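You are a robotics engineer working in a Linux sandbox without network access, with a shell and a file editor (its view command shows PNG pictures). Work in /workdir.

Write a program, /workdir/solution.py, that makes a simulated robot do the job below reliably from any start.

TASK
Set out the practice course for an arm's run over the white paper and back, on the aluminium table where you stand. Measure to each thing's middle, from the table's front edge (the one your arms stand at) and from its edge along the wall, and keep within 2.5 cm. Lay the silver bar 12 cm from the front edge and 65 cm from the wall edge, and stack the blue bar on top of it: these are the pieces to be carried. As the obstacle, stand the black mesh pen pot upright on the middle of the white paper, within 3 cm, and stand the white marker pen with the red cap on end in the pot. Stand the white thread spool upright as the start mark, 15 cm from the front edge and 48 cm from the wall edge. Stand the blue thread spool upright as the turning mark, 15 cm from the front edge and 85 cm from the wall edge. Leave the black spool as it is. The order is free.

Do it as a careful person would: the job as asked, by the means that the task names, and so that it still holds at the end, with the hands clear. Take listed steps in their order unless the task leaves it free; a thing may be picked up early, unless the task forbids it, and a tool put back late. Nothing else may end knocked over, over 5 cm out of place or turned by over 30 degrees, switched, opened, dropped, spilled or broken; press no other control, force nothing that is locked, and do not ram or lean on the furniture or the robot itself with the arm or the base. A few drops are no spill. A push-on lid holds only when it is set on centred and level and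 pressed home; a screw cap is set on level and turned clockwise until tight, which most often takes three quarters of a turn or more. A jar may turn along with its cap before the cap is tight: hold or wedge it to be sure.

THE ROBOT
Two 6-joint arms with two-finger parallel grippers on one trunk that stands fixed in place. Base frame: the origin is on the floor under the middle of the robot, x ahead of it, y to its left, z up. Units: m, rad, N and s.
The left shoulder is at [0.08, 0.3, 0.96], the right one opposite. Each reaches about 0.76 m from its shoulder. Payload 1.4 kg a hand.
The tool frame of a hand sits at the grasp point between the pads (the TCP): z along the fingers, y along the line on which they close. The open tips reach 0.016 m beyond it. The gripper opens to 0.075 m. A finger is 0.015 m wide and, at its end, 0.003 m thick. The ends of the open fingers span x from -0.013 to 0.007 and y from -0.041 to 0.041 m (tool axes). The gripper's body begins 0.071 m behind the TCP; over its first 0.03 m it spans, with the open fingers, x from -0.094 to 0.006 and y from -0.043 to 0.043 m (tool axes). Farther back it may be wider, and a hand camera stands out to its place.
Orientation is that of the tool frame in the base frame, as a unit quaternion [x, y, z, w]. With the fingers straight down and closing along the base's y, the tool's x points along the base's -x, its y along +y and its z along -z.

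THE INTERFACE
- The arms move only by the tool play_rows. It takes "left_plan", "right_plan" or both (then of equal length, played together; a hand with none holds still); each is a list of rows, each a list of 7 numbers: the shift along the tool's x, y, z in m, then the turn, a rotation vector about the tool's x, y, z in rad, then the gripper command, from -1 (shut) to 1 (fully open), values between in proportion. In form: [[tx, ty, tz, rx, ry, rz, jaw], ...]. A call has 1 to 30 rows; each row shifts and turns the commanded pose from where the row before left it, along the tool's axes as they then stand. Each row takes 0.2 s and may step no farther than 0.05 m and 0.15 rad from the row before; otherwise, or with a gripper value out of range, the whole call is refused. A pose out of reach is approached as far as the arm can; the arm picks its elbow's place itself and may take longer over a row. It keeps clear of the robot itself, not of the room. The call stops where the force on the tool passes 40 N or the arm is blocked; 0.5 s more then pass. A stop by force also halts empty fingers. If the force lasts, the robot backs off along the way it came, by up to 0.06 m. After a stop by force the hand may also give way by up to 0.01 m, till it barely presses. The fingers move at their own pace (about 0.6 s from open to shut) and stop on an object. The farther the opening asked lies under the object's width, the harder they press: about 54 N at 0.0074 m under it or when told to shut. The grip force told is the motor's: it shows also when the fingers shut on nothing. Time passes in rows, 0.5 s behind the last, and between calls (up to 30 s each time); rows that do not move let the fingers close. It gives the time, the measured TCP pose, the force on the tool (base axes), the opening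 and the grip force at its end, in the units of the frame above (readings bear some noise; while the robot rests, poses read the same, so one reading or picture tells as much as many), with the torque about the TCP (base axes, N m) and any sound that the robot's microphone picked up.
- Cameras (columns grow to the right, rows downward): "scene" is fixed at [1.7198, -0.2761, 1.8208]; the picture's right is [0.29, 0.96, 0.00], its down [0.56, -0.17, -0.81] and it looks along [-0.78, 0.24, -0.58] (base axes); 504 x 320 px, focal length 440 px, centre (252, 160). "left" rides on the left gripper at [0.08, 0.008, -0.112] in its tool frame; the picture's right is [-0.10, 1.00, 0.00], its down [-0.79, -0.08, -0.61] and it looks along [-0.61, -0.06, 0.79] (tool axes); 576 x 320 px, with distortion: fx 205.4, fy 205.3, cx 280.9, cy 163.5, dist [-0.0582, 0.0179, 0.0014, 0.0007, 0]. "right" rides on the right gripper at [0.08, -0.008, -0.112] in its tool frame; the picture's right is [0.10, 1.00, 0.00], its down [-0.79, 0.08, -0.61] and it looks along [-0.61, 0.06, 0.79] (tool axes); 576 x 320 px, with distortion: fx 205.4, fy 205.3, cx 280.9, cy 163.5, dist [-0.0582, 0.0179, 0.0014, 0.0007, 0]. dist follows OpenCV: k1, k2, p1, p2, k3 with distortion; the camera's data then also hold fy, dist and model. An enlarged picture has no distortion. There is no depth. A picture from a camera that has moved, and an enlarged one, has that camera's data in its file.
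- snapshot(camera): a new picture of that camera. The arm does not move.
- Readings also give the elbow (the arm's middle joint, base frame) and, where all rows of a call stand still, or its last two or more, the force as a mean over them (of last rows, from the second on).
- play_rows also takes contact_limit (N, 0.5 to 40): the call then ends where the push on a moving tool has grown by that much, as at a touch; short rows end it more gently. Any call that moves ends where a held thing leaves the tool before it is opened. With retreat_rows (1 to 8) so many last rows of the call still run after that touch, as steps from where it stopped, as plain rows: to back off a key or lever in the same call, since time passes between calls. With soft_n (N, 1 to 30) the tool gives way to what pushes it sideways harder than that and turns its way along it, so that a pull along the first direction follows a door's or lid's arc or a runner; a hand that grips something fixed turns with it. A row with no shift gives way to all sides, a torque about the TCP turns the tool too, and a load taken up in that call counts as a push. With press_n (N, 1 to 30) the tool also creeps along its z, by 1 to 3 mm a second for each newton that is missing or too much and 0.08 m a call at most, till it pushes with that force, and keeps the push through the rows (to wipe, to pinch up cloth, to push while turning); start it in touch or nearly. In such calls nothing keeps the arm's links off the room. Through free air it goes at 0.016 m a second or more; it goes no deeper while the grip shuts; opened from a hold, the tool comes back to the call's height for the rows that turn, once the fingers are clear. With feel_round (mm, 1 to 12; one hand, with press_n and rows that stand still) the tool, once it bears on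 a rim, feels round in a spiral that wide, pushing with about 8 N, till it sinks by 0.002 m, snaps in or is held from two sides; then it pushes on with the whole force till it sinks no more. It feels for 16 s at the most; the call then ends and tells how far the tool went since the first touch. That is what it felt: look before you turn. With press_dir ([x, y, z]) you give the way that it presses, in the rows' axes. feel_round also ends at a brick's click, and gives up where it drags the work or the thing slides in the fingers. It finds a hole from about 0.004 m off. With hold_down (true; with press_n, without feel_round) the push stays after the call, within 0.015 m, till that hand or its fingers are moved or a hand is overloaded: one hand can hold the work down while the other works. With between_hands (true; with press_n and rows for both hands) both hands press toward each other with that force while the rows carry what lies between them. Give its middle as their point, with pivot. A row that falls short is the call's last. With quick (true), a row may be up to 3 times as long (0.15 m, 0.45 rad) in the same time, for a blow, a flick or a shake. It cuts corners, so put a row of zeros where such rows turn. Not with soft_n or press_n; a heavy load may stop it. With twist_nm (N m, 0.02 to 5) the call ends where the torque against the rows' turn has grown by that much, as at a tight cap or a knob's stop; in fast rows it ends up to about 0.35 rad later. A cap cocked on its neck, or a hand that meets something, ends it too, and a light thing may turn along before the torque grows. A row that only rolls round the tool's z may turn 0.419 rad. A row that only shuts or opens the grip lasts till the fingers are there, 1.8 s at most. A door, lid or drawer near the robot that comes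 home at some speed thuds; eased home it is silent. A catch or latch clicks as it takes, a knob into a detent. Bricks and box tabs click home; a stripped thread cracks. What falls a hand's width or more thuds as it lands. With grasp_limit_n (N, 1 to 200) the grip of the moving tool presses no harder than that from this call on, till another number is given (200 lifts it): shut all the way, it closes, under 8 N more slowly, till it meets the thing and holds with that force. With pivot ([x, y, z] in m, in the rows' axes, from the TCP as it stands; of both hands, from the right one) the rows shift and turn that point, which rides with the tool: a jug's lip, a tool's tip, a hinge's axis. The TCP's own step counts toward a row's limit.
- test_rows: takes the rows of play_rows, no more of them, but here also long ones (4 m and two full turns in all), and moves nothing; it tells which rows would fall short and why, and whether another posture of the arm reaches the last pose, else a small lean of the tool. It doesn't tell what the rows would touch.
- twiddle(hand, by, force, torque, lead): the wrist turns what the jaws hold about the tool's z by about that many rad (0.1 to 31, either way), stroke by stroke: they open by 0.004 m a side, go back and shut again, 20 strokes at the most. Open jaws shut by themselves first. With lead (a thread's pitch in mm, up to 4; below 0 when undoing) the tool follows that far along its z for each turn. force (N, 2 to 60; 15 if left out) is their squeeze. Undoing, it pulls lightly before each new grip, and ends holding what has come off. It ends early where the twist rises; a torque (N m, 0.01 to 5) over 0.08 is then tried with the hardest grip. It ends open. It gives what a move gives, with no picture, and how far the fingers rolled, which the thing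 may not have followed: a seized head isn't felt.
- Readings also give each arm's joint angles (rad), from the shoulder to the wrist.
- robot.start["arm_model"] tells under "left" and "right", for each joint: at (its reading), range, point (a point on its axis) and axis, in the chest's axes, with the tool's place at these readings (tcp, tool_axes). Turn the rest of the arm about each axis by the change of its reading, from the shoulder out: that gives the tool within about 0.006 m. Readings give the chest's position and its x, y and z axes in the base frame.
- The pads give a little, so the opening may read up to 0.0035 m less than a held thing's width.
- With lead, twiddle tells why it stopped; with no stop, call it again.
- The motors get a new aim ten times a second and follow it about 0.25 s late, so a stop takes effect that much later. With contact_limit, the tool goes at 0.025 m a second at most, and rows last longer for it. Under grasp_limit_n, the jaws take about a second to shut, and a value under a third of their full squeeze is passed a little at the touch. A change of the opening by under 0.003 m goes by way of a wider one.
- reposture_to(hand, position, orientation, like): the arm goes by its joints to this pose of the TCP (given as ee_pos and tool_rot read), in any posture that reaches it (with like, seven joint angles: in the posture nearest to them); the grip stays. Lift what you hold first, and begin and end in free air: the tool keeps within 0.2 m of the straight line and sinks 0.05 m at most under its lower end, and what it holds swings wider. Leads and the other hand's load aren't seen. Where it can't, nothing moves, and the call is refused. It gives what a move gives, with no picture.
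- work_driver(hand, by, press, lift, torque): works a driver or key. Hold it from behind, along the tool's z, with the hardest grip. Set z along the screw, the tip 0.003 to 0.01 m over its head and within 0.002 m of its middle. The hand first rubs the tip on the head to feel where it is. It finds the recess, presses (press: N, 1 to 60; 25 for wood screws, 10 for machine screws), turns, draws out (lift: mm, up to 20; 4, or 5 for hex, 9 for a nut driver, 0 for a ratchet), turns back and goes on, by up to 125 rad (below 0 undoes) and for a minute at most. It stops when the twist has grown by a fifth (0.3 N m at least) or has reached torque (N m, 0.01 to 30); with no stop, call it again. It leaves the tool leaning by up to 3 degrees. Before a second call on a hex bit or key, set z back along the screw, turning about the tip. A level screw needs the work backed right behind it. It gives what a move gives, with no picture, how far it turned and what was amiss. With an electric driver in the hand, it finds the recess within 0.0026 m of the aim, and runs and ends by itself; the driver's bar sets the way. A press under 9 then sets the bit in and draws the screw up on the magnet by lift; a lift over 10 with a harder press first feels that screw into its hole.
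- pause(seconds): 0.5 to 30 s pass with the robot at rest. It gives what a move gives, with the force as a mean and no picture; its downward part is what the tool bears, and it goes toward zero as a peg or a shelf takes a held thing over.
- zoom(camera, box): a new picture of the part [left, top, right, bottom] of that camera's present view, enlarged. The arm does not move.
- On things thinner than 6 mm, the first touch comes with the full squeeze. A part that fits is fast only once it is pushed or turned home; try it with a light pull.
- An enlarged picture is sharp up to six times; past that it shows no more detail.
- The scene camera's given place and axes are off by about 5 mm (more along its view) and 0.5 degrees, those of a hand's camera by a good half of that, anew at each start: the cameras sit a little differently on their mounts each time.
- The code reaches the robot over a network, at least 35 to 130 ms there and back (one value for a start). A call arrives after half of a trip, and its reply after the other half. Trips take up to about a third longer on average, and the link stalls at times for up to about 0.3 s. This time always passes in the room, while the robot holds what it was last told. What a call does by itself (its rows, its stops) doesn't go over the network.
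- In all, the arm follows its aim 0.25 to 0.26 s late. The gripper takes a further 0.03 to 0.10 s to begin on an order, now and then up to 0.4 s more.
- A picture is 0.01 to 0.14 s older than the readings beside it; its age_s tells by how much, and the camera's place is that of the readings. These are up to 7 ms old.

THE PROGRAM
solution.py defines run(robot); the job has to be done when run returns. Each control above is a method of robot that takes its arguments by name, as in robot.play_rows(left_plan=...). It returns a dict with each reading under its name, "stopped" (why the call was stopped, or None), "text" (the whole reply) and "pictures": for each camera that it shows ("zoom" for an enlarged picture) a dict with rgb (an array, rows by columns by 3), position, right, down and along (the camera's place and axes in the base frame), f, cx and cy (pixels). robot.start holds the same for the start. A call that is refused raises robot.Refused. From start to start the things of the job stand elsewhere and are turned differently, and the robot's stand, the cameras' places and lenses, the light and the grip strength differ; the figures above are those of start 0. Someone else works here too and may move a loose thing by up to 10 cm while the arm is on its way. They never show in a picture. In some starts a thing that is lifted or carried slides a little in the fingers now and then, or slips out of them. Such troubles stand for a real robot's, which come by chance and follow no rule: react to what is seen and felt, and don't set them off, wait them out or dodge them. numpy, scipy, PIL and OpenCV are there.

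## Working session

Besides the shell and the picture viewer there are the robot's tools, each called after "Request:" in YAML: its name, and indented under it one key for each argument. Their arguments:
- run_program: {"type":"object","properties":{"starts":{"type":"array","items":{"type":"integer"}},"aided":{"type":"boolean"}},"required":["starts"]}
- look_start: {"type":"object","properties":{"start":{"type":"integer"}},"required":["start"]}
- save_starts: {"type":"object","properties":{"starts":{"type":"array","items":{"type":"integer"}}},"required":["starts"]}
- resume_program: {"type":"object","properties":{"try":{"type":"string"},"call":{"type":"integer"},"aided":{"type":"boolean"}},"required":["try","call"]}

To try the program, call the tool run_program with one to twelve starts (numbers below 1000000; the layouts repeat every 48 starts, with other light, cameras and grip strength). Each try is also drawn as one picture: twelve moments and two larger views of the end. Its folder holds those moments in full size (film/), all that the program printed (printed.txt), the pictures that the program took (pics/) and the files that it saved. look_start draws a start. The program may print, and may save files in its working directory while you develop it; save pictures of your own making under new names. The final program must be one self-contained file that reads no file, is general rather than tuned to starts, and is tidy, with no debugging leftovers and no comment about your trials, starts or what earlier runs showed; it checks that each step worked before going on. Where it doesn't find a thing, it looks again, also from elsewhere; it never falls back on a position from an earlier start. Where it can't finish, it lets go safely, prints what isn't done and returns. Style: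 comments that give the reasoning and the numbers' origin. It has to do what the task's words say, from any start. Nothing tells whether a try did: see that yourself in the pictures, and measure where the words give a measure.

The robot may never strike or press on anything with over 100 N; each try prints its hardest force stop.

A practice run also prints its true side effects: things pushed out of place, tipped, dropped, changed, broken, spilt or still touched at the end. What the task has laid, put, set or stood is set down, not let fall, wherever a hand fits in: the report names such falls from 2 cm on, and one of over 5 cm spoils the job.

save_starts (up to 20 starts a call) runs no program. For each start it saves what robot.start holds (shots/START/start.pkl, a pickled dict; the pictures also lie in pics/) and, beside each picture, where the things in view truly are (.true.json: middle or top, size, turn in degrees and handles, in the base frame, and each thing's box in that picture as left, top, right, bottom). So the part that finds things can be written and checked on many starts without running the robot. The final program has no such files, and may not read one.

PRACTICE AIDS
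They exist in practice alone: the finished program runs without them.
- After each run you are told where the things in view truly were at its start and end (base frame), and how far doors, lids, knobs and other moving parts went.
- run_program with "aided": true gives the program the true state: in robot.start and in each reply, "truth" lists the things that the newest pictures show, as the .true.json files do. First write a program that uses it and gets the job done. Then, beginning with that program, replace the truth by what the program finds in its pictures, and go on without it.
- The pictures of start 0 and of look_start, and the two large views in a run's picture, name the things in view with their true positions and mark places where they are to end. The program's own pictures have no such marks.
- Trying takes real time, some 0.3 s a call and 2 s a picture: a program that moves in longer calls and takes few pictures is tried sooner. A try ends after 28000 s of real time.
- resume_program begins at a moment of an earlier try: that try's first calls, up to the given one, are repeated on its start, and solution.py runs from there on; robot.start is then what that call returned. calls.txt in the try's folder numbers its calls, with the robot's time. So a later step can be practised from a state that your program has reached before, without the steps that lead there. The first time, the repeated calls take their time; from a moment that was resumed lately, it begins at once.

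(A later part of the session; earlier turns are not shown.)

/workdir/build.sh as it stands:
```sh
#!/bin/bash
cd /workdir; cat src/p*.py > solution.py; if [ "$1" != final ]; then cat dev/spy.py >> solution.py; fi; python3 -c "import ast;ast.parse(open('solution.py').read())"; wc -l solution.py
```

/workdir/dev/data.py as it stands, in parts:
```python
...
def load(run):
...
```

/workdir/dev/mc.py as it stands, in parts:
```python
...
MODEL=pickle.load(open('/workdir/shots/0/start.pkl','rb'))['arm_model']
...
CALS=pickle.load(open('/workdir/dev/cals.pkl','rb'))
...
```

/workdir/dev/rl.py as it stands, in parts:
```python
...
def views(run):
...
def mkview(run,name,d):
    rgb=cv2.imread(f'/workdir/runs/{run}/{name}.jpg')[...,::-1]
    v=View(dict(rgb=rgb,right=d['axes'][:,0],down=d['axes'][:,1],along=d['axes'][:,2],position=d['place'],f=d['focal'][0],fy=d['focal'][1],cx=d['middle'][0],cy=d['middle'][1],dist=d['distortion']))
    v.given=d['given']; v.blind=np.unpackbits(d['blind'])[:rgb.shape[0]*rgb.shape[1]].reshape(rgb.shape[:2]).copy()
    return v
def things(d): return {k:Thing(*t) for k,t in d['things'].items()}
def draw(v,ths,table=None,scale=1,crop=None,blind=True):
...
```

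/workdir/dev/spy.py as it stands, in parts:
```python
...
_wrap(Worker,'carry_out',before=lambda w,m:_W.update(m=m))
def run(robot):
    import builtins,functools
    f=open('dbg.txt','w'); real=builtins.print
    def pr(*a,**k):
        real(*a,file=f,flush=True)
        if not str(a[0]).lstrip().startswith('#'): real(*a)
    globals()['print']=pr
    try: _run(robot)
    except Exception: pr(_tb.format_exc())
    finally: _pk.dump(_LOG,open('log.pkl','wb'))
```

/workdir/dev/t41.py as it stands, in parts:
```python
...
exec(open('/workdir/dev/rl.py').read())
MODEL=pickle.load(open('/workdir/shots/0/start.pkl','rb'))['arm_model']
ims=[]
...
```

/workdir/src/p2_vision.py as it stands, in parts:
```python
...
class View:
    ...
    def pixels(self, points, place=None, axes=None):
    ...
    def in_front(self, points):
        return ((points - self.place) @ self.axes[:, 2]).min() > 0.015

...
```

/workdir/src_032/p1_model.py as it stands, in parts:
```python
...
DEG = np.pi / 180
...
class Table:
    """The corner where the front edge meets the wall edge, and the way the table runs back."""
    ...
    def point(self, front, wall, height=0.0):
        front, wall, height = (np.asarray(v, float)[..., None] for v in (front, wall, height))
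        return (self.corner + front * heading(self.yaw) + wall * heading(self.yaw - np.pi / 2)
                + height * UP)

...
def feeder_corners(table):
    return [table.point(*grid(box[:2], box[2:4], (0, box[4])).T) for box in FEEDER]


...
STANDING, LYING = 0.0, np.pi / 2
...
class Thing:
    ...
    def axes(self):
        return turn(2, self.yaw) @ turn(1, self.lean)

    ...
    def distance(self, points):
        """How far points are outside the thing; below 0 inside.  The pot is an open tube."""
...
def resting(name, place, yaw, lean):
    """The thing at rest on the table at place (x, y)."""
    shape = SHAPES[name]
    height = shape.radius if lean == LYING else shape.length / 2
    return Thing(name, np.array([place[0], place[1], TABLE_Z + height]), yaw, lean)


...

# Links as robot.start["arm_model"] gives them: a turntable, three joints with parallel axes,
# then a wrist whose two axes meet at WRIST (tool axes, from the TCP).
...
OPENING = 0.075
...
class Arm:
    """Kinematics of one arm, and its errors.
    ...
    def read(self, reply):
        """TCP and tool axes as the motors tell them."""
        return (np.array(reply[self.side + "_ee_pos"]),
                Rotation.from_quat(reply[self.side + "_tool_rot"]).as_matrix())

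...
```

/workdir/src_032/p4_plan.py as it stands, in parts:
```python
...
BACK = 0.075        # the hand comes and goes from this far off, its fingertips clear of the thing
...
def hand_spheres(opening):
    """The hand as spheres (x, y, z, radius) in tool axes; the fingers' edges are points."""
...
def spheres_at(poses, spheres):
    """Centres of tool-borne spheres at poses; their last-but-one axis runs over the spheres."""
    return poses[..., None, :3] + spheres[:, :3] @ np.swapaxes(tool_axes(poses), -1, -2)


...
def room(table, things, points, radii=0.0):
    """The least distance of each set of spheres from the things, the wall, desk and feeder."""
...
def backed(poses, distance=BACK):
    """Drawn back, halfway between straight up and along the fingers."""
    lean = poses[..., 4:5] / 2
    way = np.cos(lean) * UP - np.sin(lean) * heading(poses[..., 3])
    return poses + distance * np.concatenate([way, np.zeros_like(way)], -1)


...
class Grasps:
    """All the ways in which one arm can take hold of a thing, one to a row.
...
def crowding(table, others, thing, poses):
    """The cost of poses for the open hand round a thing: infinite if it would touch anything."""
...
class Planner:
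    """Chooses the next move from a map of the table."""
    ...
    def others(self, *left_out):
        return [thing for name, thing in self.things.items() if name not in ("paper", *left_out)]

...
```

```bash
cd /workdir; cat dev/rl.py; ls runs/033_start37/pics | grep -v json | grep -v zoom | tr '\n' ' '; python3 -c "
import cv2,numpy as np
a=[cv2.imread('runs/033_start37/film/'+n) for n in ('06_218s.png','07_274s.png','08_350s.png','09_436s.png')]
print(a[0].shape)
cv2.imwrite('view/a.png',np.vstack([np.hstack(a[:2]),np.hstack(a[2:])]))"
```

```text
"""load logged views of a run"""
import pickle,glob,sys,numpy as np,cv2
for f in sorted(glob.glob('/workdir/src/p*.py')): exec(open(f).read())
np.set_printoptions(precision=3,suppress=True,linewidth=200)
TN={'raw aluminium bar':'silver bar','finished anodised bar':'blue bar','pen pot':'pot','marker pen':'marker','sheet of paper':'paper','thread spool':'black spool'}
def tname(t):
    if t['name']=='part-used thread spool': return 'white spool' if sorted(t['size'])[0]>0.05 else 'blue spool'
    return TN.get(t['name'])
def views(run):
    L=pickle.load(open(f'/workdir/runs/{run}/log.pkl','rb')); out=[]; tr={}
    for x in L:
        if x[1] in('zoom','snapshot'):
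            for t in x[3].get('truth',[]):
                if tname(t): tr[tname(t)]=t
                elif 'table top' in t['name']: tr['table']=t
        if x[1]=='view': out.append((x[0],x[2],x[3],dict(tr)))
    return out
def mkview(run,name,d):
    rgb=cv2.imread(f'/workdir/runs/{run}/{name}.jpg')[...,::-1]
    v=View(dict(rgb=rgb,right=d['axes'][:,0],down=d['axes'][:,1],along=d['axes'][:,2],position=d['place'],f=d['focal'][0],fy=d['focal'][1],cx=d['middle'][0],cy=d['middle'][1],dist=d['distortion']))
    v.given=d['given']; v.blind=np.unpackbits(d['blind'])[:rgb.shape[0]*rgb.shape[1]].reshape(rgb.shape[:2]).copy()
    return v
def things(d): return {k:Thing(*t) for k,t in d['things'].items()}
def draw(v,ths,table=None,scale=1,crop=None,blind=True):
    im=v.rgb[...,::-1].clip(0,255).astype(np.uint8).copy()
    if blind: im[v.blind>0]=(im[v.blind>0]*0.7+[40,0,40]).astype(np.uint8)
    im=cv2.resize(im,None,fx=scale,fy=scale,interpolation=cv2.INTER_CUBIC)
    dot=lambda p,c:[cv2.circle(im,tuple(np.round((q+.5)*scale-.5).astype(int).tolist()),0 if scale<2 else 1,c,-1) for q in p if abs(q).max()<5000]
    for t in ths:
        for cue,c,n in t.parts():
            if v.in_front(c): dot(v.traced(c,n)[1],(0,255,0))
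    if table:
        for pts in (table.point(0,np.arange(0,1.2,.02)),table.point(np.arange(0,.5,.02),0)):
            dot(v.pixels(pts[(pts-v.place)@v.axes[:,2]>.03]),(0,0,255))
    if crop is not None:
        c,r=crop; p=((v.pixels(c)+.5)*scale).astype(int); im=im[max(0,p[1]-r):p[1]+r,max(0,p[0]-r):p[0]+r]
    return im
000_left.png 000_right.png 000_scene.png 005_left.png 007_left.png 010_left.png 012_left.png 015_left.png 017_left.png 021_right.png 024_right.png 026_right.png 029_right.png 031_right.png 047_left.png 111_left.png 172_left.png 229_right.png 266_left.png 268_left.png 270_left.png 272_left.png 274_left.png 278_right.png 280_right.png 282_right.png 284_right.png 286_right.png 300_left.png 302_left.png 304_left.png 306_left.png 309_right.png 312_right.png 314_right.png 316_right.png 331_right.png 345_left.png 347_left.png 349_left.png 352_left.png 354_left.png 357_right.png 359_right.png 361_right.png 363_right.png 366_right.png 379_left.png 381_left.png 383_left.png 385_left.png 388_right.png 390_right.png 392_right.png 394_right.png 409_right.png 462_left.png 464_left.png 466_left.png 468_left.png 470_left.png 474_right.png 476_right.png 478_right.png 480_right.png 482_right.png 495_left.png 497_left.png 499_left.png 501_left.png 504_right.png 506_right.png 508_right.png 510_right.png (400, 640, 3)
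```

View /workdir/view/a.png

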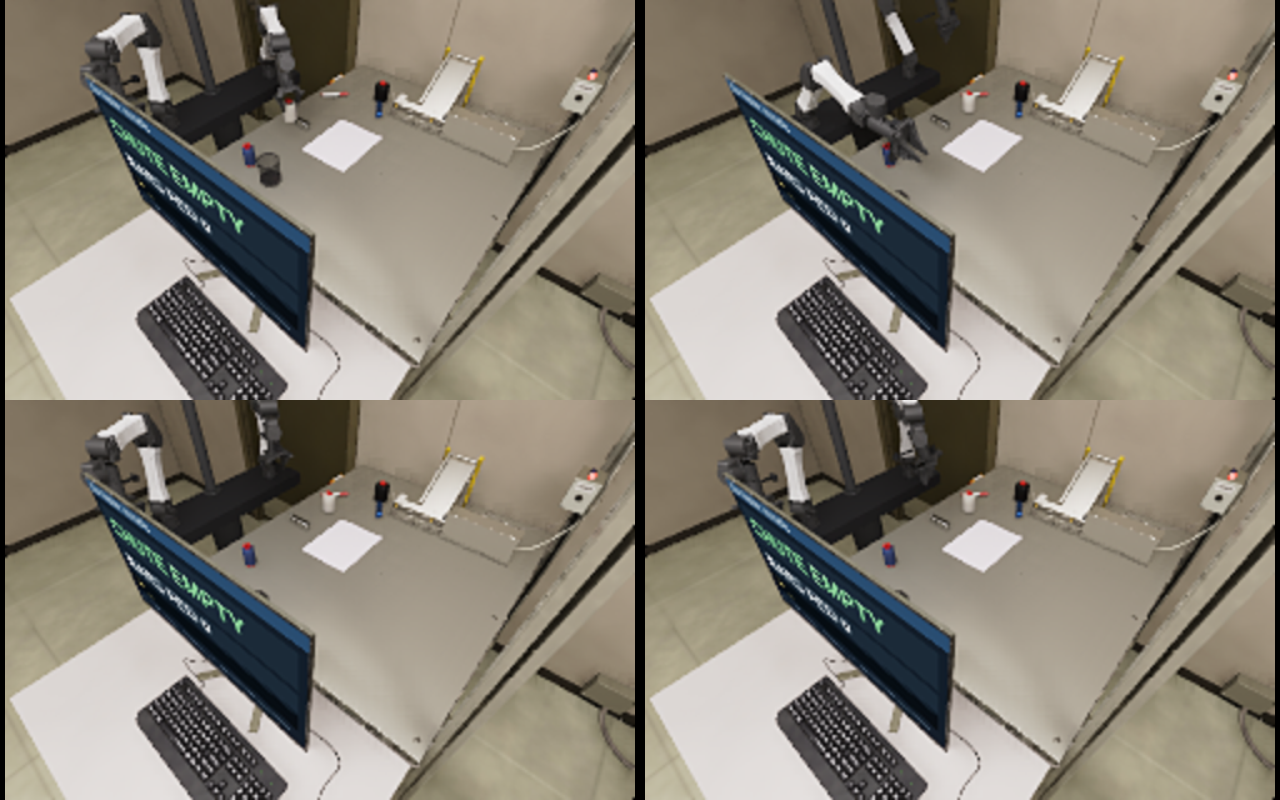

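```bash
cd /workdir; cat > dev/t49.py <<'E'
exec(open('/workdir/dev/mc.py').read().split("if __name__")[0])
def lay37(cal=None):
    table=Table(np.array([.3615,.744,.85]),0.)
    T={'paper':resting('paper',(.718,.102),0.,0.),'black spool':resting('black spool',(.647,.495),0.,0.),
       'blue bar':resting('blue bar',(.7,.397),122*DEG,LYING),'silver bar':resting('silver bar',(.486,.086),0.,LYING),
       'pot':resting('pot',(.642,-.247),0.,0.),'marker':resting('marker',(.455,.375),45*DEG,LYING),
       'white spool':resting('white spool',(.472,-.027),0.,0.),'blue spool':resting('blue spool',(.514,-.235),0.,0.)}
    arms=[Arm(s,MODEL[s]) for s in('left','right')]
    if cal is not None:
        for a in arms: a.offsets,a.shift,a.mount=CALS[cal][a.side]
    return Planner(arms,table,T)
if __name__=='__main__':
  for cal in (None,0,1,2,3):
    P=lay37(cal); t=P.things['blue bar']; a=P.arms[0]
    G=Grasps(a,t,True); c=crowding(P.table,P.others('blue bar'),t,G.poses)
    print(cal,len(G.poses),np.isfinite(c).sum(), 'without spool',np.isfinite(crowding(P.table,P.others('blue bar','black spool'),t,G.poses)).sum())
    if cal is None:
        hand=hand_spheres(OPENING)
        for p in G.poses[::max(1,len(G.poses)//40)]:
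            pts=spheres_at(np.array([backed(p,s*BACK) for s in (0,.25,.6,1)]),hand)
            print(p[:3],np.degrees(p[3:5]).round(),'spool',(1000*(P.things['black spool'].distance(pts)-hand[:,3]).min(1)).round(),'feeder',(1000*room(P.table,[],pts,hand[:,3])).round(), 'own',(1000*(t.distance(pts)-hand[:,3]).min()).round())
print(MODEL['left']['range'])
E
python3 dev/t49.py; python3 -c "
import cv2,numpy as np
a=[cv2.imread('runs/033_start37/pics/'+n+'.png') for n in ('007_left','010_left','012_left','306_left')]
cv2.imwrite('view/a.png',np.vstack([np.hstack(a[:2]),np.hstack(a[2:])]))"
```

```text
None 266 0 without spool 92
[0.68 0.43 0.87] [-28.  53.] spool [-32. -28. -18.  -9.] feeder [21. 34. 47. 58.] own 12.0
[0.695 0.405 0.869] [-28.  55.] spool [-18. -19. -11.   0.] feeder [11. 21. 32. 44.] own 7.0
[0.685 0.421 0.869] [-28.  55.] spool [-35. -25. -18.  -8.] feeder [21. 31. 42. 54.] own 12.0
[0.675 0.436 0.869] [-28.  55.] spool [-35. -31. -24. -14.] feeder [28. 41. 51. 64.] own 12.0
[0.715 0.373 0.869] [-28.  58.] spool [18. 10.  0. 15.] feeder [ 0.  1. 12. 25.] own 5.0
[0.705 0.389 0.869] [-28.  58.] spool [-1. -8. -5.  6.] feeder [ 3. 11. 22. 35.] own 5.0
[0.695 0.405 0.869] [-28.  58.] spool [-20. -21. -12.  -1.] feeder [13. 21. 32. 45.] own 6.0
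[0.685 0.421 0.869] [-28.  58.] spool [-37. -25. -19. -10.] feeder [24. 31. 43. 55.] own 12.0
[0.725 0.358 0.869] [-28.  58.] spool [29. 27. 15. 24.] feeder [ 0.  0.  4. 15.] own 5.0
[0.72  0.364 0.879] [-28.  60.] spool [25. 18.  8. 25.] feeder [ 0.  0.  8. 21.] own 8.0
[0.71  0.381 0.879] [-28.  60.] spool [ 6. -0.  2. 15.] feeder [ 0.  6. 18. 31.] own 8.0
[0.7   0.397 0.879] [-28.  60.] spool [-12. -16.  -5.   7.] feeder [ 8. 16. 28. 41.] own 8.0
[0.69  0.413 0.879] [-28.  60.] spool [-30. -20. -13.  -1.] feeder [18. 27. 38. 51.] own 10.0
[0.68  0.43  0.879] [-28.  60.] spool [-31. -26. -18.  -6.] feeder [28. 37. 48. 62.] own 12.0
[0.675 0.436 0.879] [-28.  60.] spool [-31. -31. -20. -10.] feeder [33. 41. 53. 66.] own 12.0
[0.69  0.413 0.877] [-13.  45.] spool [-23. -15.  -8.   3.] feeder [15. 31. 45. 56.] own 4.0
[0.68  0.43  0.877] [-13.  45.] spool [-29. -24. -18.  -7.] feeder [25. 39. 55. 66.] own 4.0
[0.72  0.364 0.876] [-13.  50.] spool [25. 20. 22. 37.] feeder [ 0.  5. 15. 28.] own 4.0
[0.71  0.381 0.876] [-13.  50.] spool [ 6.  1.  9. 24.] feeder [ 5. 15. 26. 38.] own 4.0
[0.7   0.397 0.876] [-13.  50.] spool [-13. -11.  -2.  11.] feeder [13. 25. 36. 48.] own 3.0
[0.69  0.413 0.876] [-13.  50.] spool [-25. -20. -10.   0.] feeder [23. 35. 46. 58.] own 3.0
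[0.68  0.43  0.876] [-13.  50.] spool [-31. -27. -21.  -8.] feeder [32. 45. 56. 69.] own 3.0
[0.675 0.436 0.876] [-13.  50.] spool [-27. -30. -21. -12.] feeder [36. 50. 60. 73.] own 3.0
[0.715 0.373 0.876] [-13.  53.] spool [15.  9. 12. 28.] feeder [ 2. 10. 21. 34.] own 3.0
[0.705 0.389 0.876] [-13.  53.] spool [-5. -9.  2. 15.] feeder [12. 20. 31. 44.] own 3.0
[0.695 0.405 0.876] [-13.  53.] spool [-24. -16.  -8.   5.] feeder [22. 30. 42. 54.] own 3.0
[0.685 0.421 0.876] [-13.  53.] spool [-33. -27. -16.  -7.] feeder [32. 40. 52. 65.] own 3.0
[0.725 0.358 0.876] [-13.  53.] spool [32. 27. 25. 39.] feeder [ 0.  3. 12. 25.] own 3.0
[0.72  0.364 0.875] [-13.  55.] spool [23. 18. 16. 31.] feeder [ 0.  5. 17. 30.] own 3.0
[0.71  0.381 0.875] [-13.  55.] spool [ 4. -1.  4. 19.] feeder [ 7. 15. 27. 40.] own 3.0
[0.7   0.397 0.875] [-13.  55.] spool [-15. -13.  -6.   7.] feeder [17. 25. 37. 51.] own 3.0
[0.69  0.413 0.875] [-13.  55.] spool [-30. -25. -12.  -2.] feeder [27. 35. 47. 61.] own 3.0
[0.68  0.43  0.875] [-13.  55.] spool [-31. -30. -23. -10.] feeder [37. 46. 57. 71.] own 3.0
[0.675 0.436 0.875] [-13.  55.] spool [-28. -31. -23. -13.] feeder [41. 50. 62. 75.] own 3.0
[0.715 0.373 0.875] [-13.  58.] spool [13.  8.  7. 22.] feeder [ 1. 10. 22. 36.] own 3.0
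[0.705 0.389 0.875] [-13.  58.] spool [ -6. -10.  -4.  11.] feeder [12. 20. 33. 47.] own 3.0
[0.695 0.405 0.875] [-13.  58.] spool [-25. -22. -10.   1.] feeder [22. 31. 43. 57.] own 3.0
[0.685 0.421 0.875] [-13.  58.] spool [-33. -28. -20.  -8.] feeder [32. 41. 53. 67.] own 3.0
[0.725 0.358 0.875] [-13.  58.] spool [30. 25. 20. 33.] feeder [ 1.  4. 13. 27.] own 3.0
[0.72  0.364 0.875] [-13.  60.] spool [21. 16. 11. 25.] feeder [ 0.  5. 18. 33.] own 3.0
[0.71  0.381 0.875] [-13.  60.] spool [ 2. -2. -1. 14.] feeder [ 6. 15. 28. 43.] own 3.0
[0.7   0.397 0.875] [-13.  60.] spool [-16. -18.  -8.   4.] feeder [16. 26. 38. 53.] own 2.0
[0.69  0.413 0.875] [-13.  60.] spool [-29. -26. -17.  -5.] feeder [27. 36. 49. 63.] own 2.0
[0.68  0.43  0.875] [-13.  60.] spool [-31. -32. -24. -11.] feeder [37. 46. 59. 73.] own 2.0
[0.675 0.436 0.875] [-13.  60.] spool [-28. -31. -27. -15.] feeder [41. 50. 63. 78.] own 2.0
0 266 0 without spool 92
1 289 0 without spool 102
2 346 0 without spool 122
3 359 0 without spool 123
[[-2.58309, 3.01942], [-1.53589, 2.05949], [0.0, 0.0], [0.03491, 3.05433], [-1.53589, 1.53589], [0.03491, 3.10669], [-2.05949, 2.05949]]
```

View /workdir/view/a.png

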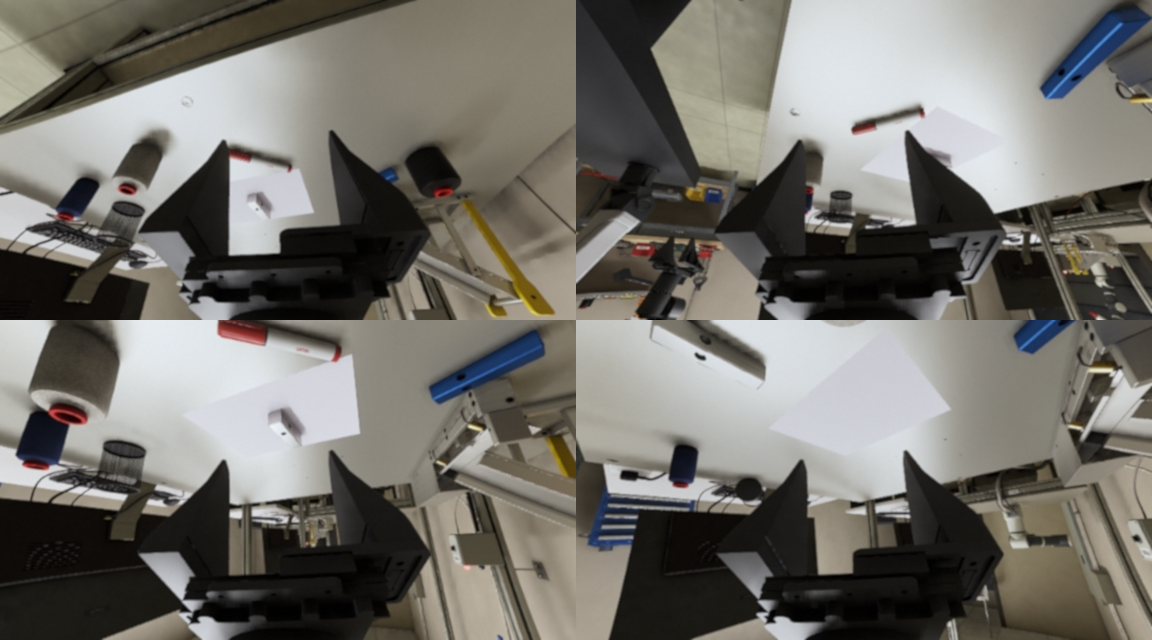

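```bash
cd /workdir; (D=1 timeout 2400 python3 dev/mc.py 1000 1300 > /tmp/mcD.txt 2>&1 &) ; cat > dev/t50.py <<'E'
exec(open('/workdir/dev/rl.py').read())
run=sys.argv[1]
V=views(run)
ims=[]
for n,name,d,tr in V:
    if d['table'] is None: continue
    table=Table(*d['table'])
    v=mkview(run,name,d)
    c=table.point(.42,.3,.04)
    if not v.in_front(c[None]): continue
    p=v.pixels(c)
    if (p<20).any() or (p>v.size-20).any(): continue
    if 'scene' in name and any('scene' in k for k,_ in ims): continue
    s=3
    im=draw(v,[],scale=s,blind=False)
    for box in feeder_corners(table)[:1]:
        for i in range(8):
            for b in (1,2,4):
                if not i&b:
                    pts=np.linspace(box[i],box[i|b],60); pts=pts[(pts-v.place)@v.axes[:,2]>.03]
                    for q in v.pixels(pts):
                        if abs(q).max()<3000: cv2.circle(im,tuple(np.round((q+.5)*s-.5).astype(int).tolist()),1,(0,0,255),-1)
    q=((p+.5)*s).astype(int); im=cv2.copyMakeBorder(im,300,300,300,300,0)[q[1]:q[1]+600,q[0]:q[0]+600]
    ims.append((name,im)); print(name)
ims=[i for _,i in ims][:4]
cv2.imwrite('view/a.png',np.hstack(ims))
E
python3 dev/t50.py 032_start497
```

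```text
v039_left
v048_scene
v052_left
v066_left
v073_left
v126_left
v133_left
v153_left
v168_left
v184_left
v190_left
v209_left
v222_left
v237_left
v243_left
v294_left
v300_left
v321_right
v411_right
v419_right
v441_right
v469_right
v475_right
v494_left
v508_left
v509_left
```

View /workdir/view/a.png

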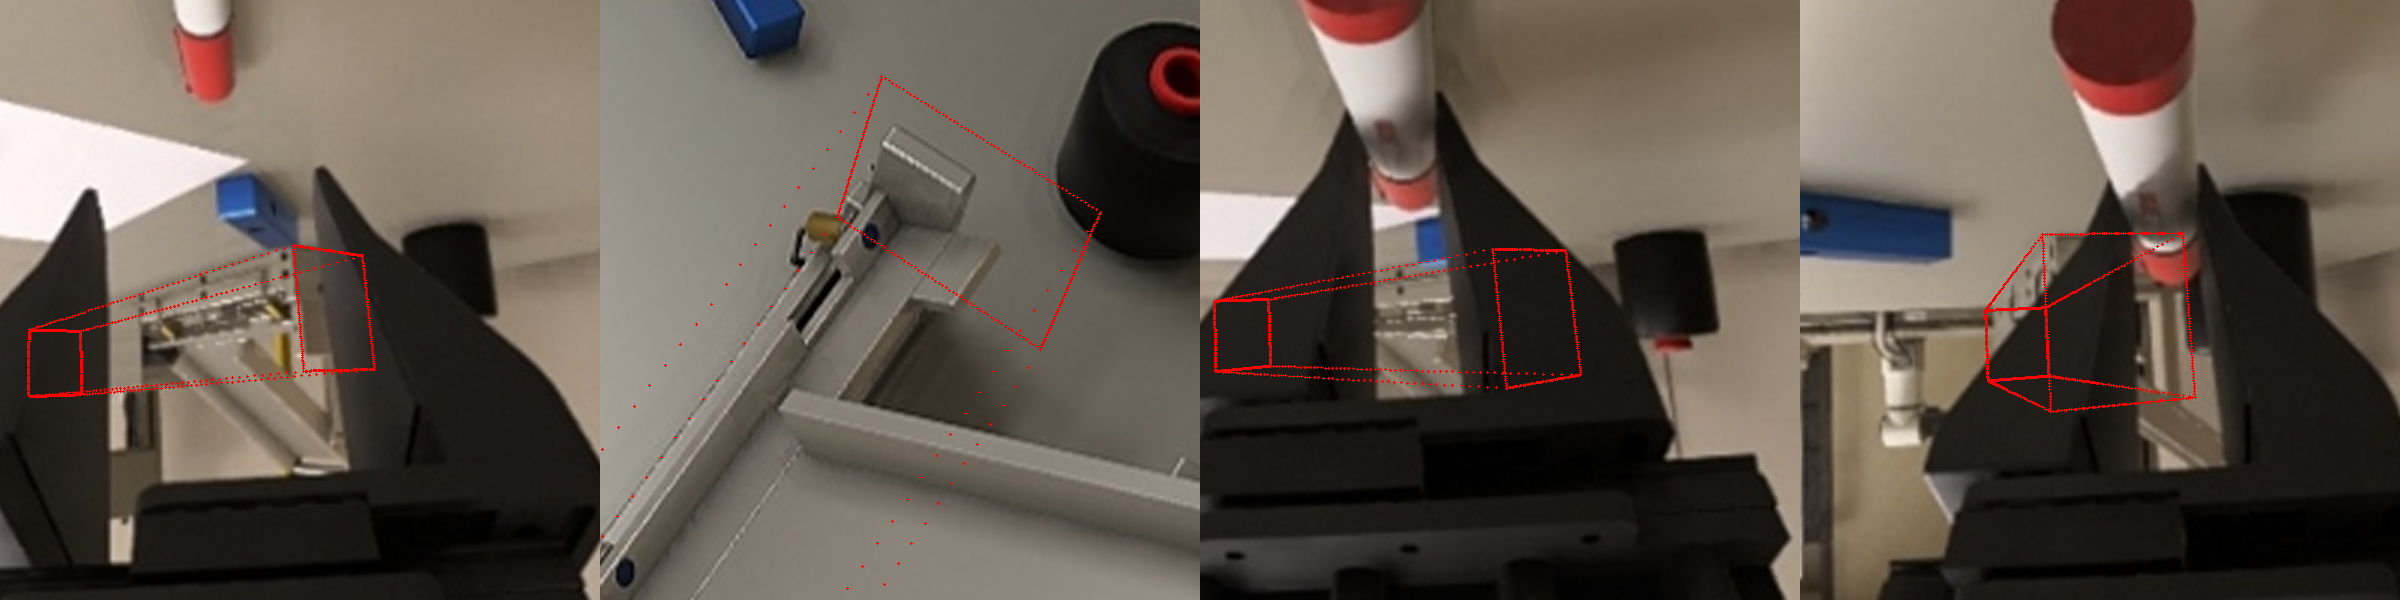

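```bash
cd /workdir; python3 - <<'E'
import pickle
m=pickle.load(open('shots/0/start.pkl','rb'))['arm_model']
import json
s=open('dev/spy.py').read()
if '_MODEL' not in s:
    s=s.replace("def run(robot):\n    import builtins","_MODEL="+repr(json.loads(json.dumps(m,default=lambda a:a.tolist())))+"\ndef run(robot):\n    if 'arm_model' not in robot.start or 'scene' not in robot.start.get('pictures',{}):\n        st=dict(robot.start); st.update(robot.pause(seconds=0.5)); st.update(robot.snapshot(camera='scene')); st['arm_model']=_MODEL; robot.start=st\n    import builtins")
    open('dev/spy.py','w').write(s)
E
./build.sh; cat /tmp/mcD.txt | awk '{print $2}' | sort | uniq -c
```

```text
1887 solution.py
      5 ok
```

Request:
resume_program:
  try: "033_start37"
  call: 227
  aided: true

```text
start 37: the program ran to its end; ended at 769 s after 282 calls; force stops 0; side effects: pen pot tipped; pen pot was dropped, not set down; pen pot was let fall 6 cm into its place; picture: runs/034_start37/film.png
truly, at the start (base frame, m): raw aluminium bar middle [0.726, 0.11, 0.863], turned -87.0 degrees; aluminium table top top [0.871, 0.146, 0.85], turned -90.0 degrees; finished anodised bar middle [0.7, 0.397, 0.862], turned 32.0 degrees; pen pot middle [0.642, -0.247, 0.899], turned -95.0 degrees; sheet of paper middle [0.718, 0.102, 0.85]; marker pen middle [0.552, 0.175, 0.859], turned -129.0 degrees; part-used thread spool middle [0.472, -0.027, 0.895], turned 90.0 degrees; part-used thread spool middle [0.514, -0.235, 0.895], turned -11.0 degrees; computer plug middle [0.43, -0.55, 0.838], turned -90.0 degrees; thread spool middle [0.647, 0.495, 0.895], turned -90.0 degrees; power lead middle [0.636, -0.551, 0.836]; keyboard lead middle [0.674,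 -0.603, 0.82]
truly, at the end (base frame, m): raw aluminium bar middle [0.487, 0.086, 0.862], turned -90.0 degrees; aluminium table top top [0.871, 0.146, 0.85], turned -90.0 degrees; finished anodised bar middle [0.7, 0.397, 0.862], turned 32.0 degrees; pen pot middle [0.72, -0.39, 0.89], turned 31.0 degrees; sheet of paper middle [0.712, 0.104, 0.85]; marker pen middle [0.453, 0.378, 0.859], turned 45.0 degrees; part-used thread spool middle [0.51, 0.26, 0.895], turned 124.0 degrees; part-used thread spool middle [0.509, -0.109, 0.895], turned 14.0 degrees; computer plug middle [0.43, -0.55, 0.838], turned -90.0 degrees
truly, parts that move: main switch turns from 0 (shut) to 90 (open) degrees: 90 at the start, 90 to 90 on the way, 90 at the end
Looking again: no longer where it was: pot
Not in place: blue bar, pot, marker
```

```bash
cd /workdir; grep -v " go " runs/034_start37/dbg.txt | cut -c1-260; python3 - <<'E'
import pickle
L=pickle.load(open('runs/034_start37/log.pkl','rb'))
for x in L:
    if x[1] in('zoom','snapshot'):
        for t in x[3].get('truth',[]):
            if t['name']=='pen pot' and x[1]=='snapshot': print(x[0],x[2],round(x[3]['time']),{k:v for k,v in t.items() if k not in('name','size')})
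E
cat /tmp/mcD.txt | awk '{print $2}' | sort | uniq -c
```

```text
#93 MAP 52s paper(0.352,0.637) black s(0.288,0.244) blue sp(0.155,0.975) blue ba(0.341,0.342,121) marker(0.092,0.363,45) white s(0.152,0.480) silver (0.127,0.653,180) pot(0.359,1.130,-59,lean90) 
#93 MAP 88s paper(0.352,0.637) black s(0.288,0.244) blue sp(0.155,0.975) blue ba(0.341,0.342,121) marker(0.092,0.363,45) white s(0.152,0.480) silver (0.127,0.653,180) pot(0.359,1.130,-59,lean90) 
#93 MOVE 3s right blue sp(0.155,0.975) -> blue sp(0.150,0.850) tilt 20/20 way 1 h3
Looking again: no longer where it was: pot
#166 MAP 57s paper(0.352,0.637) black s(0.288,0.244) blue sp(0.155,0.975) blue ba(0.341,0.342,121) marker(0.092,0.362,45) white s(0.152,0.480) silver (0.127,0.653,180) pot(0.359,1.130,-59,lean90) 
#166 MOVE 3s right blue sp(0.155,0.975) -> blue sp(0.150,0.850) tilt 20/20 way 1 h3
  #178 aim corr [-0.  -0.9  0. ] 0.0
  #181 r fingers 0.000 -> w43.2 grip 59.9 z0.9052 F[-2.8  0.1  0.1]
  #182 PEEK gripped off(ahead,side,up) [-0.4  2.8  1.8] {'yaw': -11.0, 'tilt': 0, 'foot_top_z': [0.85, 0.941]}
  #196 PEEK above off(ahead,side,up) [0.1 1.  2.1] {'yaw': 14.0, 'tilt': 4, 'foot_top_z': [0.879, 0.972]}
  #202 LOWERED -2.0
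  #203 PEEK lowered off(ahead,side,up) [-0.3  2.3  1.4] {'yaw': 14.0, 'tilt': 0, 'foot_top_z': [0.85, 0.941]}
  #204 r fingers 0.071 -> w71.5 grip 0.1 z0.9061 F[1.7 0.6 0. ]
  #205 r fingers 0.075 -> w75.0 grip 0.0 z0.9061 F[0.9 0.6 0.4]
#280 MAP 58s paper(0.352,0.637) black s(0.288,0.244) blue sp(0.150,0.850) blue ba(0.341,0.342,121) marker(0.091,0.362,45) white s(0.151,0.480) silver (0.127,0.653,180) MISSING
Not in place: blue bar, pot, marker
      5 FAIL
    295 okTraceback (most recent call last):
  File "<stdin>", line 6, in <module>
KeyError: 'time'
```

```bash
cd /workdir; grep FAIL /tmp/mcD.txt | cut -c1-330; python3 - <<'E'
import glob,re
n=0; tot=0
for f in sorted(glob.glob('runs/*/dbg.txt')):
    L=open(f).read().split('\n'); mv=None; tot+=1
    for i,l in enumerate(L):
        if ' MOVE ' in l: mv=l
        if ('held thing left' in l and ' go ' in l) or 'slipped out' in l:
            nxt=next((x for x in L[i:] if ' MAP ' in x),'')
            name=mv.split()[4].split('(')[0] if mv else ''
            if name=='pot':
                print(f.split('/')[1],mv[mv.index('MOVE'):][:90],'|',l.strip()[:150],'=>',re.findall(r'pot\([^)]*\)',nxt))
            else: n+=1
print(n,'other slips',tot,'runs')
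E
```

```text
1027 FAIL 7 1s [0.362 0.744] pot(0.44,0.80) marker(0.09,0.36,45) :: L:mam*(0.09,0.36,45) t10 sk-30 | L:sib t53 | L:blb*(0.09,0.54,0) t53 sk15 | L:blb t20 | L:whs t35 | !pot(0.44,0.80) | R:bls t20
1032 FAIL 4 8s [0.312 0.644] silver bar(0.43,0.61,2) blue bar(0.30,0.38,-168) pot(0.33,0.98) marker(0.12,0.33,22) :: L:mam*(0.12,0.33,22) t5 | !silver bar(0.43,0.61,2) | L:whs t40 | R:bls t15
1163 FAIL 6 1s [0.362 0.744] pot(0.44,0.85) marker(0.09,0.30,-45) :: L:mam*(0.09,0.30,-45) t15 | L:sib t53 | L:blb t45 | L:whs t25 | !pot(0.44,0.85) | R:bls t25
1253 FAIL 8 3s [0.312 0.744] blue bar(0.33,0.35,-61) :: L:mam*(0.15,0.36,0) t15 sk45 | L:sib t50 | L:whs t25 | R:pop t68 | R:bls t15 | !marker(0.20,0.40,0) | L:mam*(0.15,0.36,0) t15 | L:mam t15
1266 FAIL 7 2s [0.362 0.744] blue bar(0.36,0.47,78) :: L:mam*(0.09,0.36,45) t0 sk-30 | L:sib t53 | !blue bar(0.36,0.47,78) | L:whs t35 | R:pop t72 | R:bls t20 | L:mam t10
017_start6 MOVE 0s right pot(0.371,0.866) -> pot(0.352,0.639) tilt 72/72 way 1 h3 | #556 r go [0.565 0.139 0.974] y53 t60 err(ahead,side,up)[ 1.2  1.6 30.6] [0.2 3.3] F[0.8 1.  0.3] w0.3 g24 stopped in row 3 (right hand): the held thi => []
018_start49 MOVE 1s right pot(0.290,0.890) -> pot(0.350,0.637) tilt 65/65 way 2 h3 | #108 r go [ 0.612 -0.234  0.973] y31 t65 err(ahead,side,up)[ 2.3 -0.8  5.9] [0.4 0.5] F[ 0.1 -0.4  0. ] w0.0 g38 stopped in row 5 (right hand): the he => ['pot(0.293,0.900)']
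018_start77 MOVE 1s left pot(0.335,0.649) -> pot(0.292,0.640) tilt 50/50 way 1 h3 | #553 r go [0.59  0.043 0.974] y6 t60 err(ahead,side,up)[ 6.5  2.6 14.9] [0.6 2.5] F[-5.3 -4.  -1.6] w0.1 g42 stopped in row 9 (right hand): the held t => []
025_start198 MOVE 0s right pot(0.370,0.868) -> pot(0.358,0.641) tilt 68/72 way 1 h3 | Looking again: the pot slipped out => ['pot(0.378,0.879)']
025_start210 MOVE 1s right pot(0.371,0.901) -> pot(0.359,0.640) tilt 65/69 way 1 h3 | #282 r go [0.634 0.123 0.981] y48 t71 err(ahead,side,up)[-41.4 -49.2  20.8] [-9.1  2. ] F[6.6 3.  0.2] w0.0 g45 stopped in row 13 (right hand): the he => ['pot(0.346,0.738)']
025_start210 MOVE 1s left pot(0.346,0.738) -> pot(0.358,0.640) tilt 55/59 way 1 h3 | Looking again: the pot slipped out => ['pot(0.350,0.739)']
025_start221 MOVE 1s right pot(0.295,0.897) -> pot(0.358,0.644) tilt 60/64 way 3 h3 | Looking again: the pot slipped out => ['pot(0.321,0.927)']
026_start207 MOVE 0s right pot(0.341,0.987) -> pot(0.359,0.645) tilt 75/87 way 1 h3 | #282 r go [ 0.696 -0.153  0.978] y10 t78 err(ahead,side,up)[2.1 0.4 7.5] [-0.3  1.2] F[ 0.   0.2 -0.6] w0.1 g44 stopped in row 7 (right hand): the hel => ['pot(0.345,0.973)']
026_start211 MOVE 1s left pot(0.350,0.838) -> pot(0.364,0.626) tilt 65/69 way 1 h3 | #295 l go [0.669 0.195 0.981] y-13 t72 err(ahead,side,up)[ 6.4 -9.5 11.7] [-0.7  2.6] F[0.1 0.4 0.7] w0.0 g46 stopped in row 15 (left hand): the held  => ['pot(0.357,0.636,104,lean90)']
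027_start246 MOVE 1s right pot(0.373,0.867) -> pot(0.359,0.643) tilt 68/72 way 1 h3 | #197 r go [0.691 0.062 0.984] y23 t72 err(ahead,side,up)[ 0.6 -0.5 12. ] [-0.1  1.2] F[ 0.2 -0.4 -0.3] w0.2 g44 stopped in row 7 (right hand): the hel => []
027_start269 MOVE 1s right pot(0.295,0.895) -> pot(0.359,0.641) tilt 60/64 way 3 h3 | #224 r go [0.676 0.012 0.978] y30 t67 err(ahead,side,up)[ 0.1 -0.1  5.3] [-0.   0.5] F[0.4 0.8 0. ] w0.0 g43 stopped in row 7 (right hand): the held t => []
028_start296 MOVE 1s right pot(0.288,0.917) -> pot(0.359,0.635) tilt 65/69 way 1 h3 | #375 l go [0.642 0.029 0.983] y-14 t71 err(ahead,side,up)[ 3.9  0.3 14.3] [-0.1  1.9] F[-4.9  3.1 -1.3] w0.0 g44 stopped in row 7 (left hand): the hel => []
029_start340 MOVE 0s right pot(0.415,0.925) -> pot(0.359,0.644) tilt 60/60 way 1 h3 | #368 r go [0.652 0.027 0.978] y36 t62 err(ahead,side,up)[1.6 0.  8.4] [-0.2  1.1] F[-9.  -4.8 -2.4] w0.1 g40 stopped in row 2 (right hand): the held t => []
029_start342 MOVE 0s right pot(0.370,0.867) -> pot(0.357,0.642) tilt 72/72 way 1 h3 | #129 r go [0.688 0.071 0.978] y24 t75 err(ahead,side,up)[-1.1 -0.9 -3.9] [ 0.2 -0.6] F[-0.5  0.4 -0.3] w0.3 g42 stopped in row 3 (right hand): the hel => []
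029_start342 MOVE 0s right pot(0.370,0.867) -> pot(0.357,0.642) tilt 72/72 way 1 h3 | #192 r go [0.703 0.032 0.978] y32 t75 err(ahead,side,up)[ 2.1  2.3 13. ] [-0.2  2.3] F[2.9 1.7 1.1] w0.0 g44 stopped in row 1 (right hand): the held t => []
029_start342 MOVE 0s right pot(0.370,0.867) -> pot(0.357,0.642) tilt 72/72 way 1 h3 | #322 r go [0.677 0.049 0.978] y25 t70 err(ahead,side,up)[ 1.4 -3.6 31.4] [-0.5  3.7] F[1.1 0.7 0.2] w0.1 g39 stopped in row 16 (right hand): the held  => []
029_start342 MOVE 0s right pot(0.370,0.867) -> pot(0.357,0.642) tilt 72/72 way 1 h3 | #383 r go [ 0.708 -0.022  0.978] y16 t70 err(ahead,side,up)[-0.1 -0.3  5.3] [0.  0.4] F[ 0.7 -0.2  0. ] w0.0 g44 stopped in row 1 (right hand): the he => []
032_start480 MOVE 1s right pot(0.385,0.878) -> pot(0.359,0.645) tilt 75/79 way 1 h3 | #324 r go [0.723 0.059 0.978] y17 t81 r7 err(ahead,side,up)[  1.8 -12.7  35.4] [ 0.7  4.2 -0.8] F[ 5.9  3.4 -0.5] w0.2 g41 stopped in row 16 (right ha => ['pot(0.383,0.744)']
32 other slips 198 runs
```

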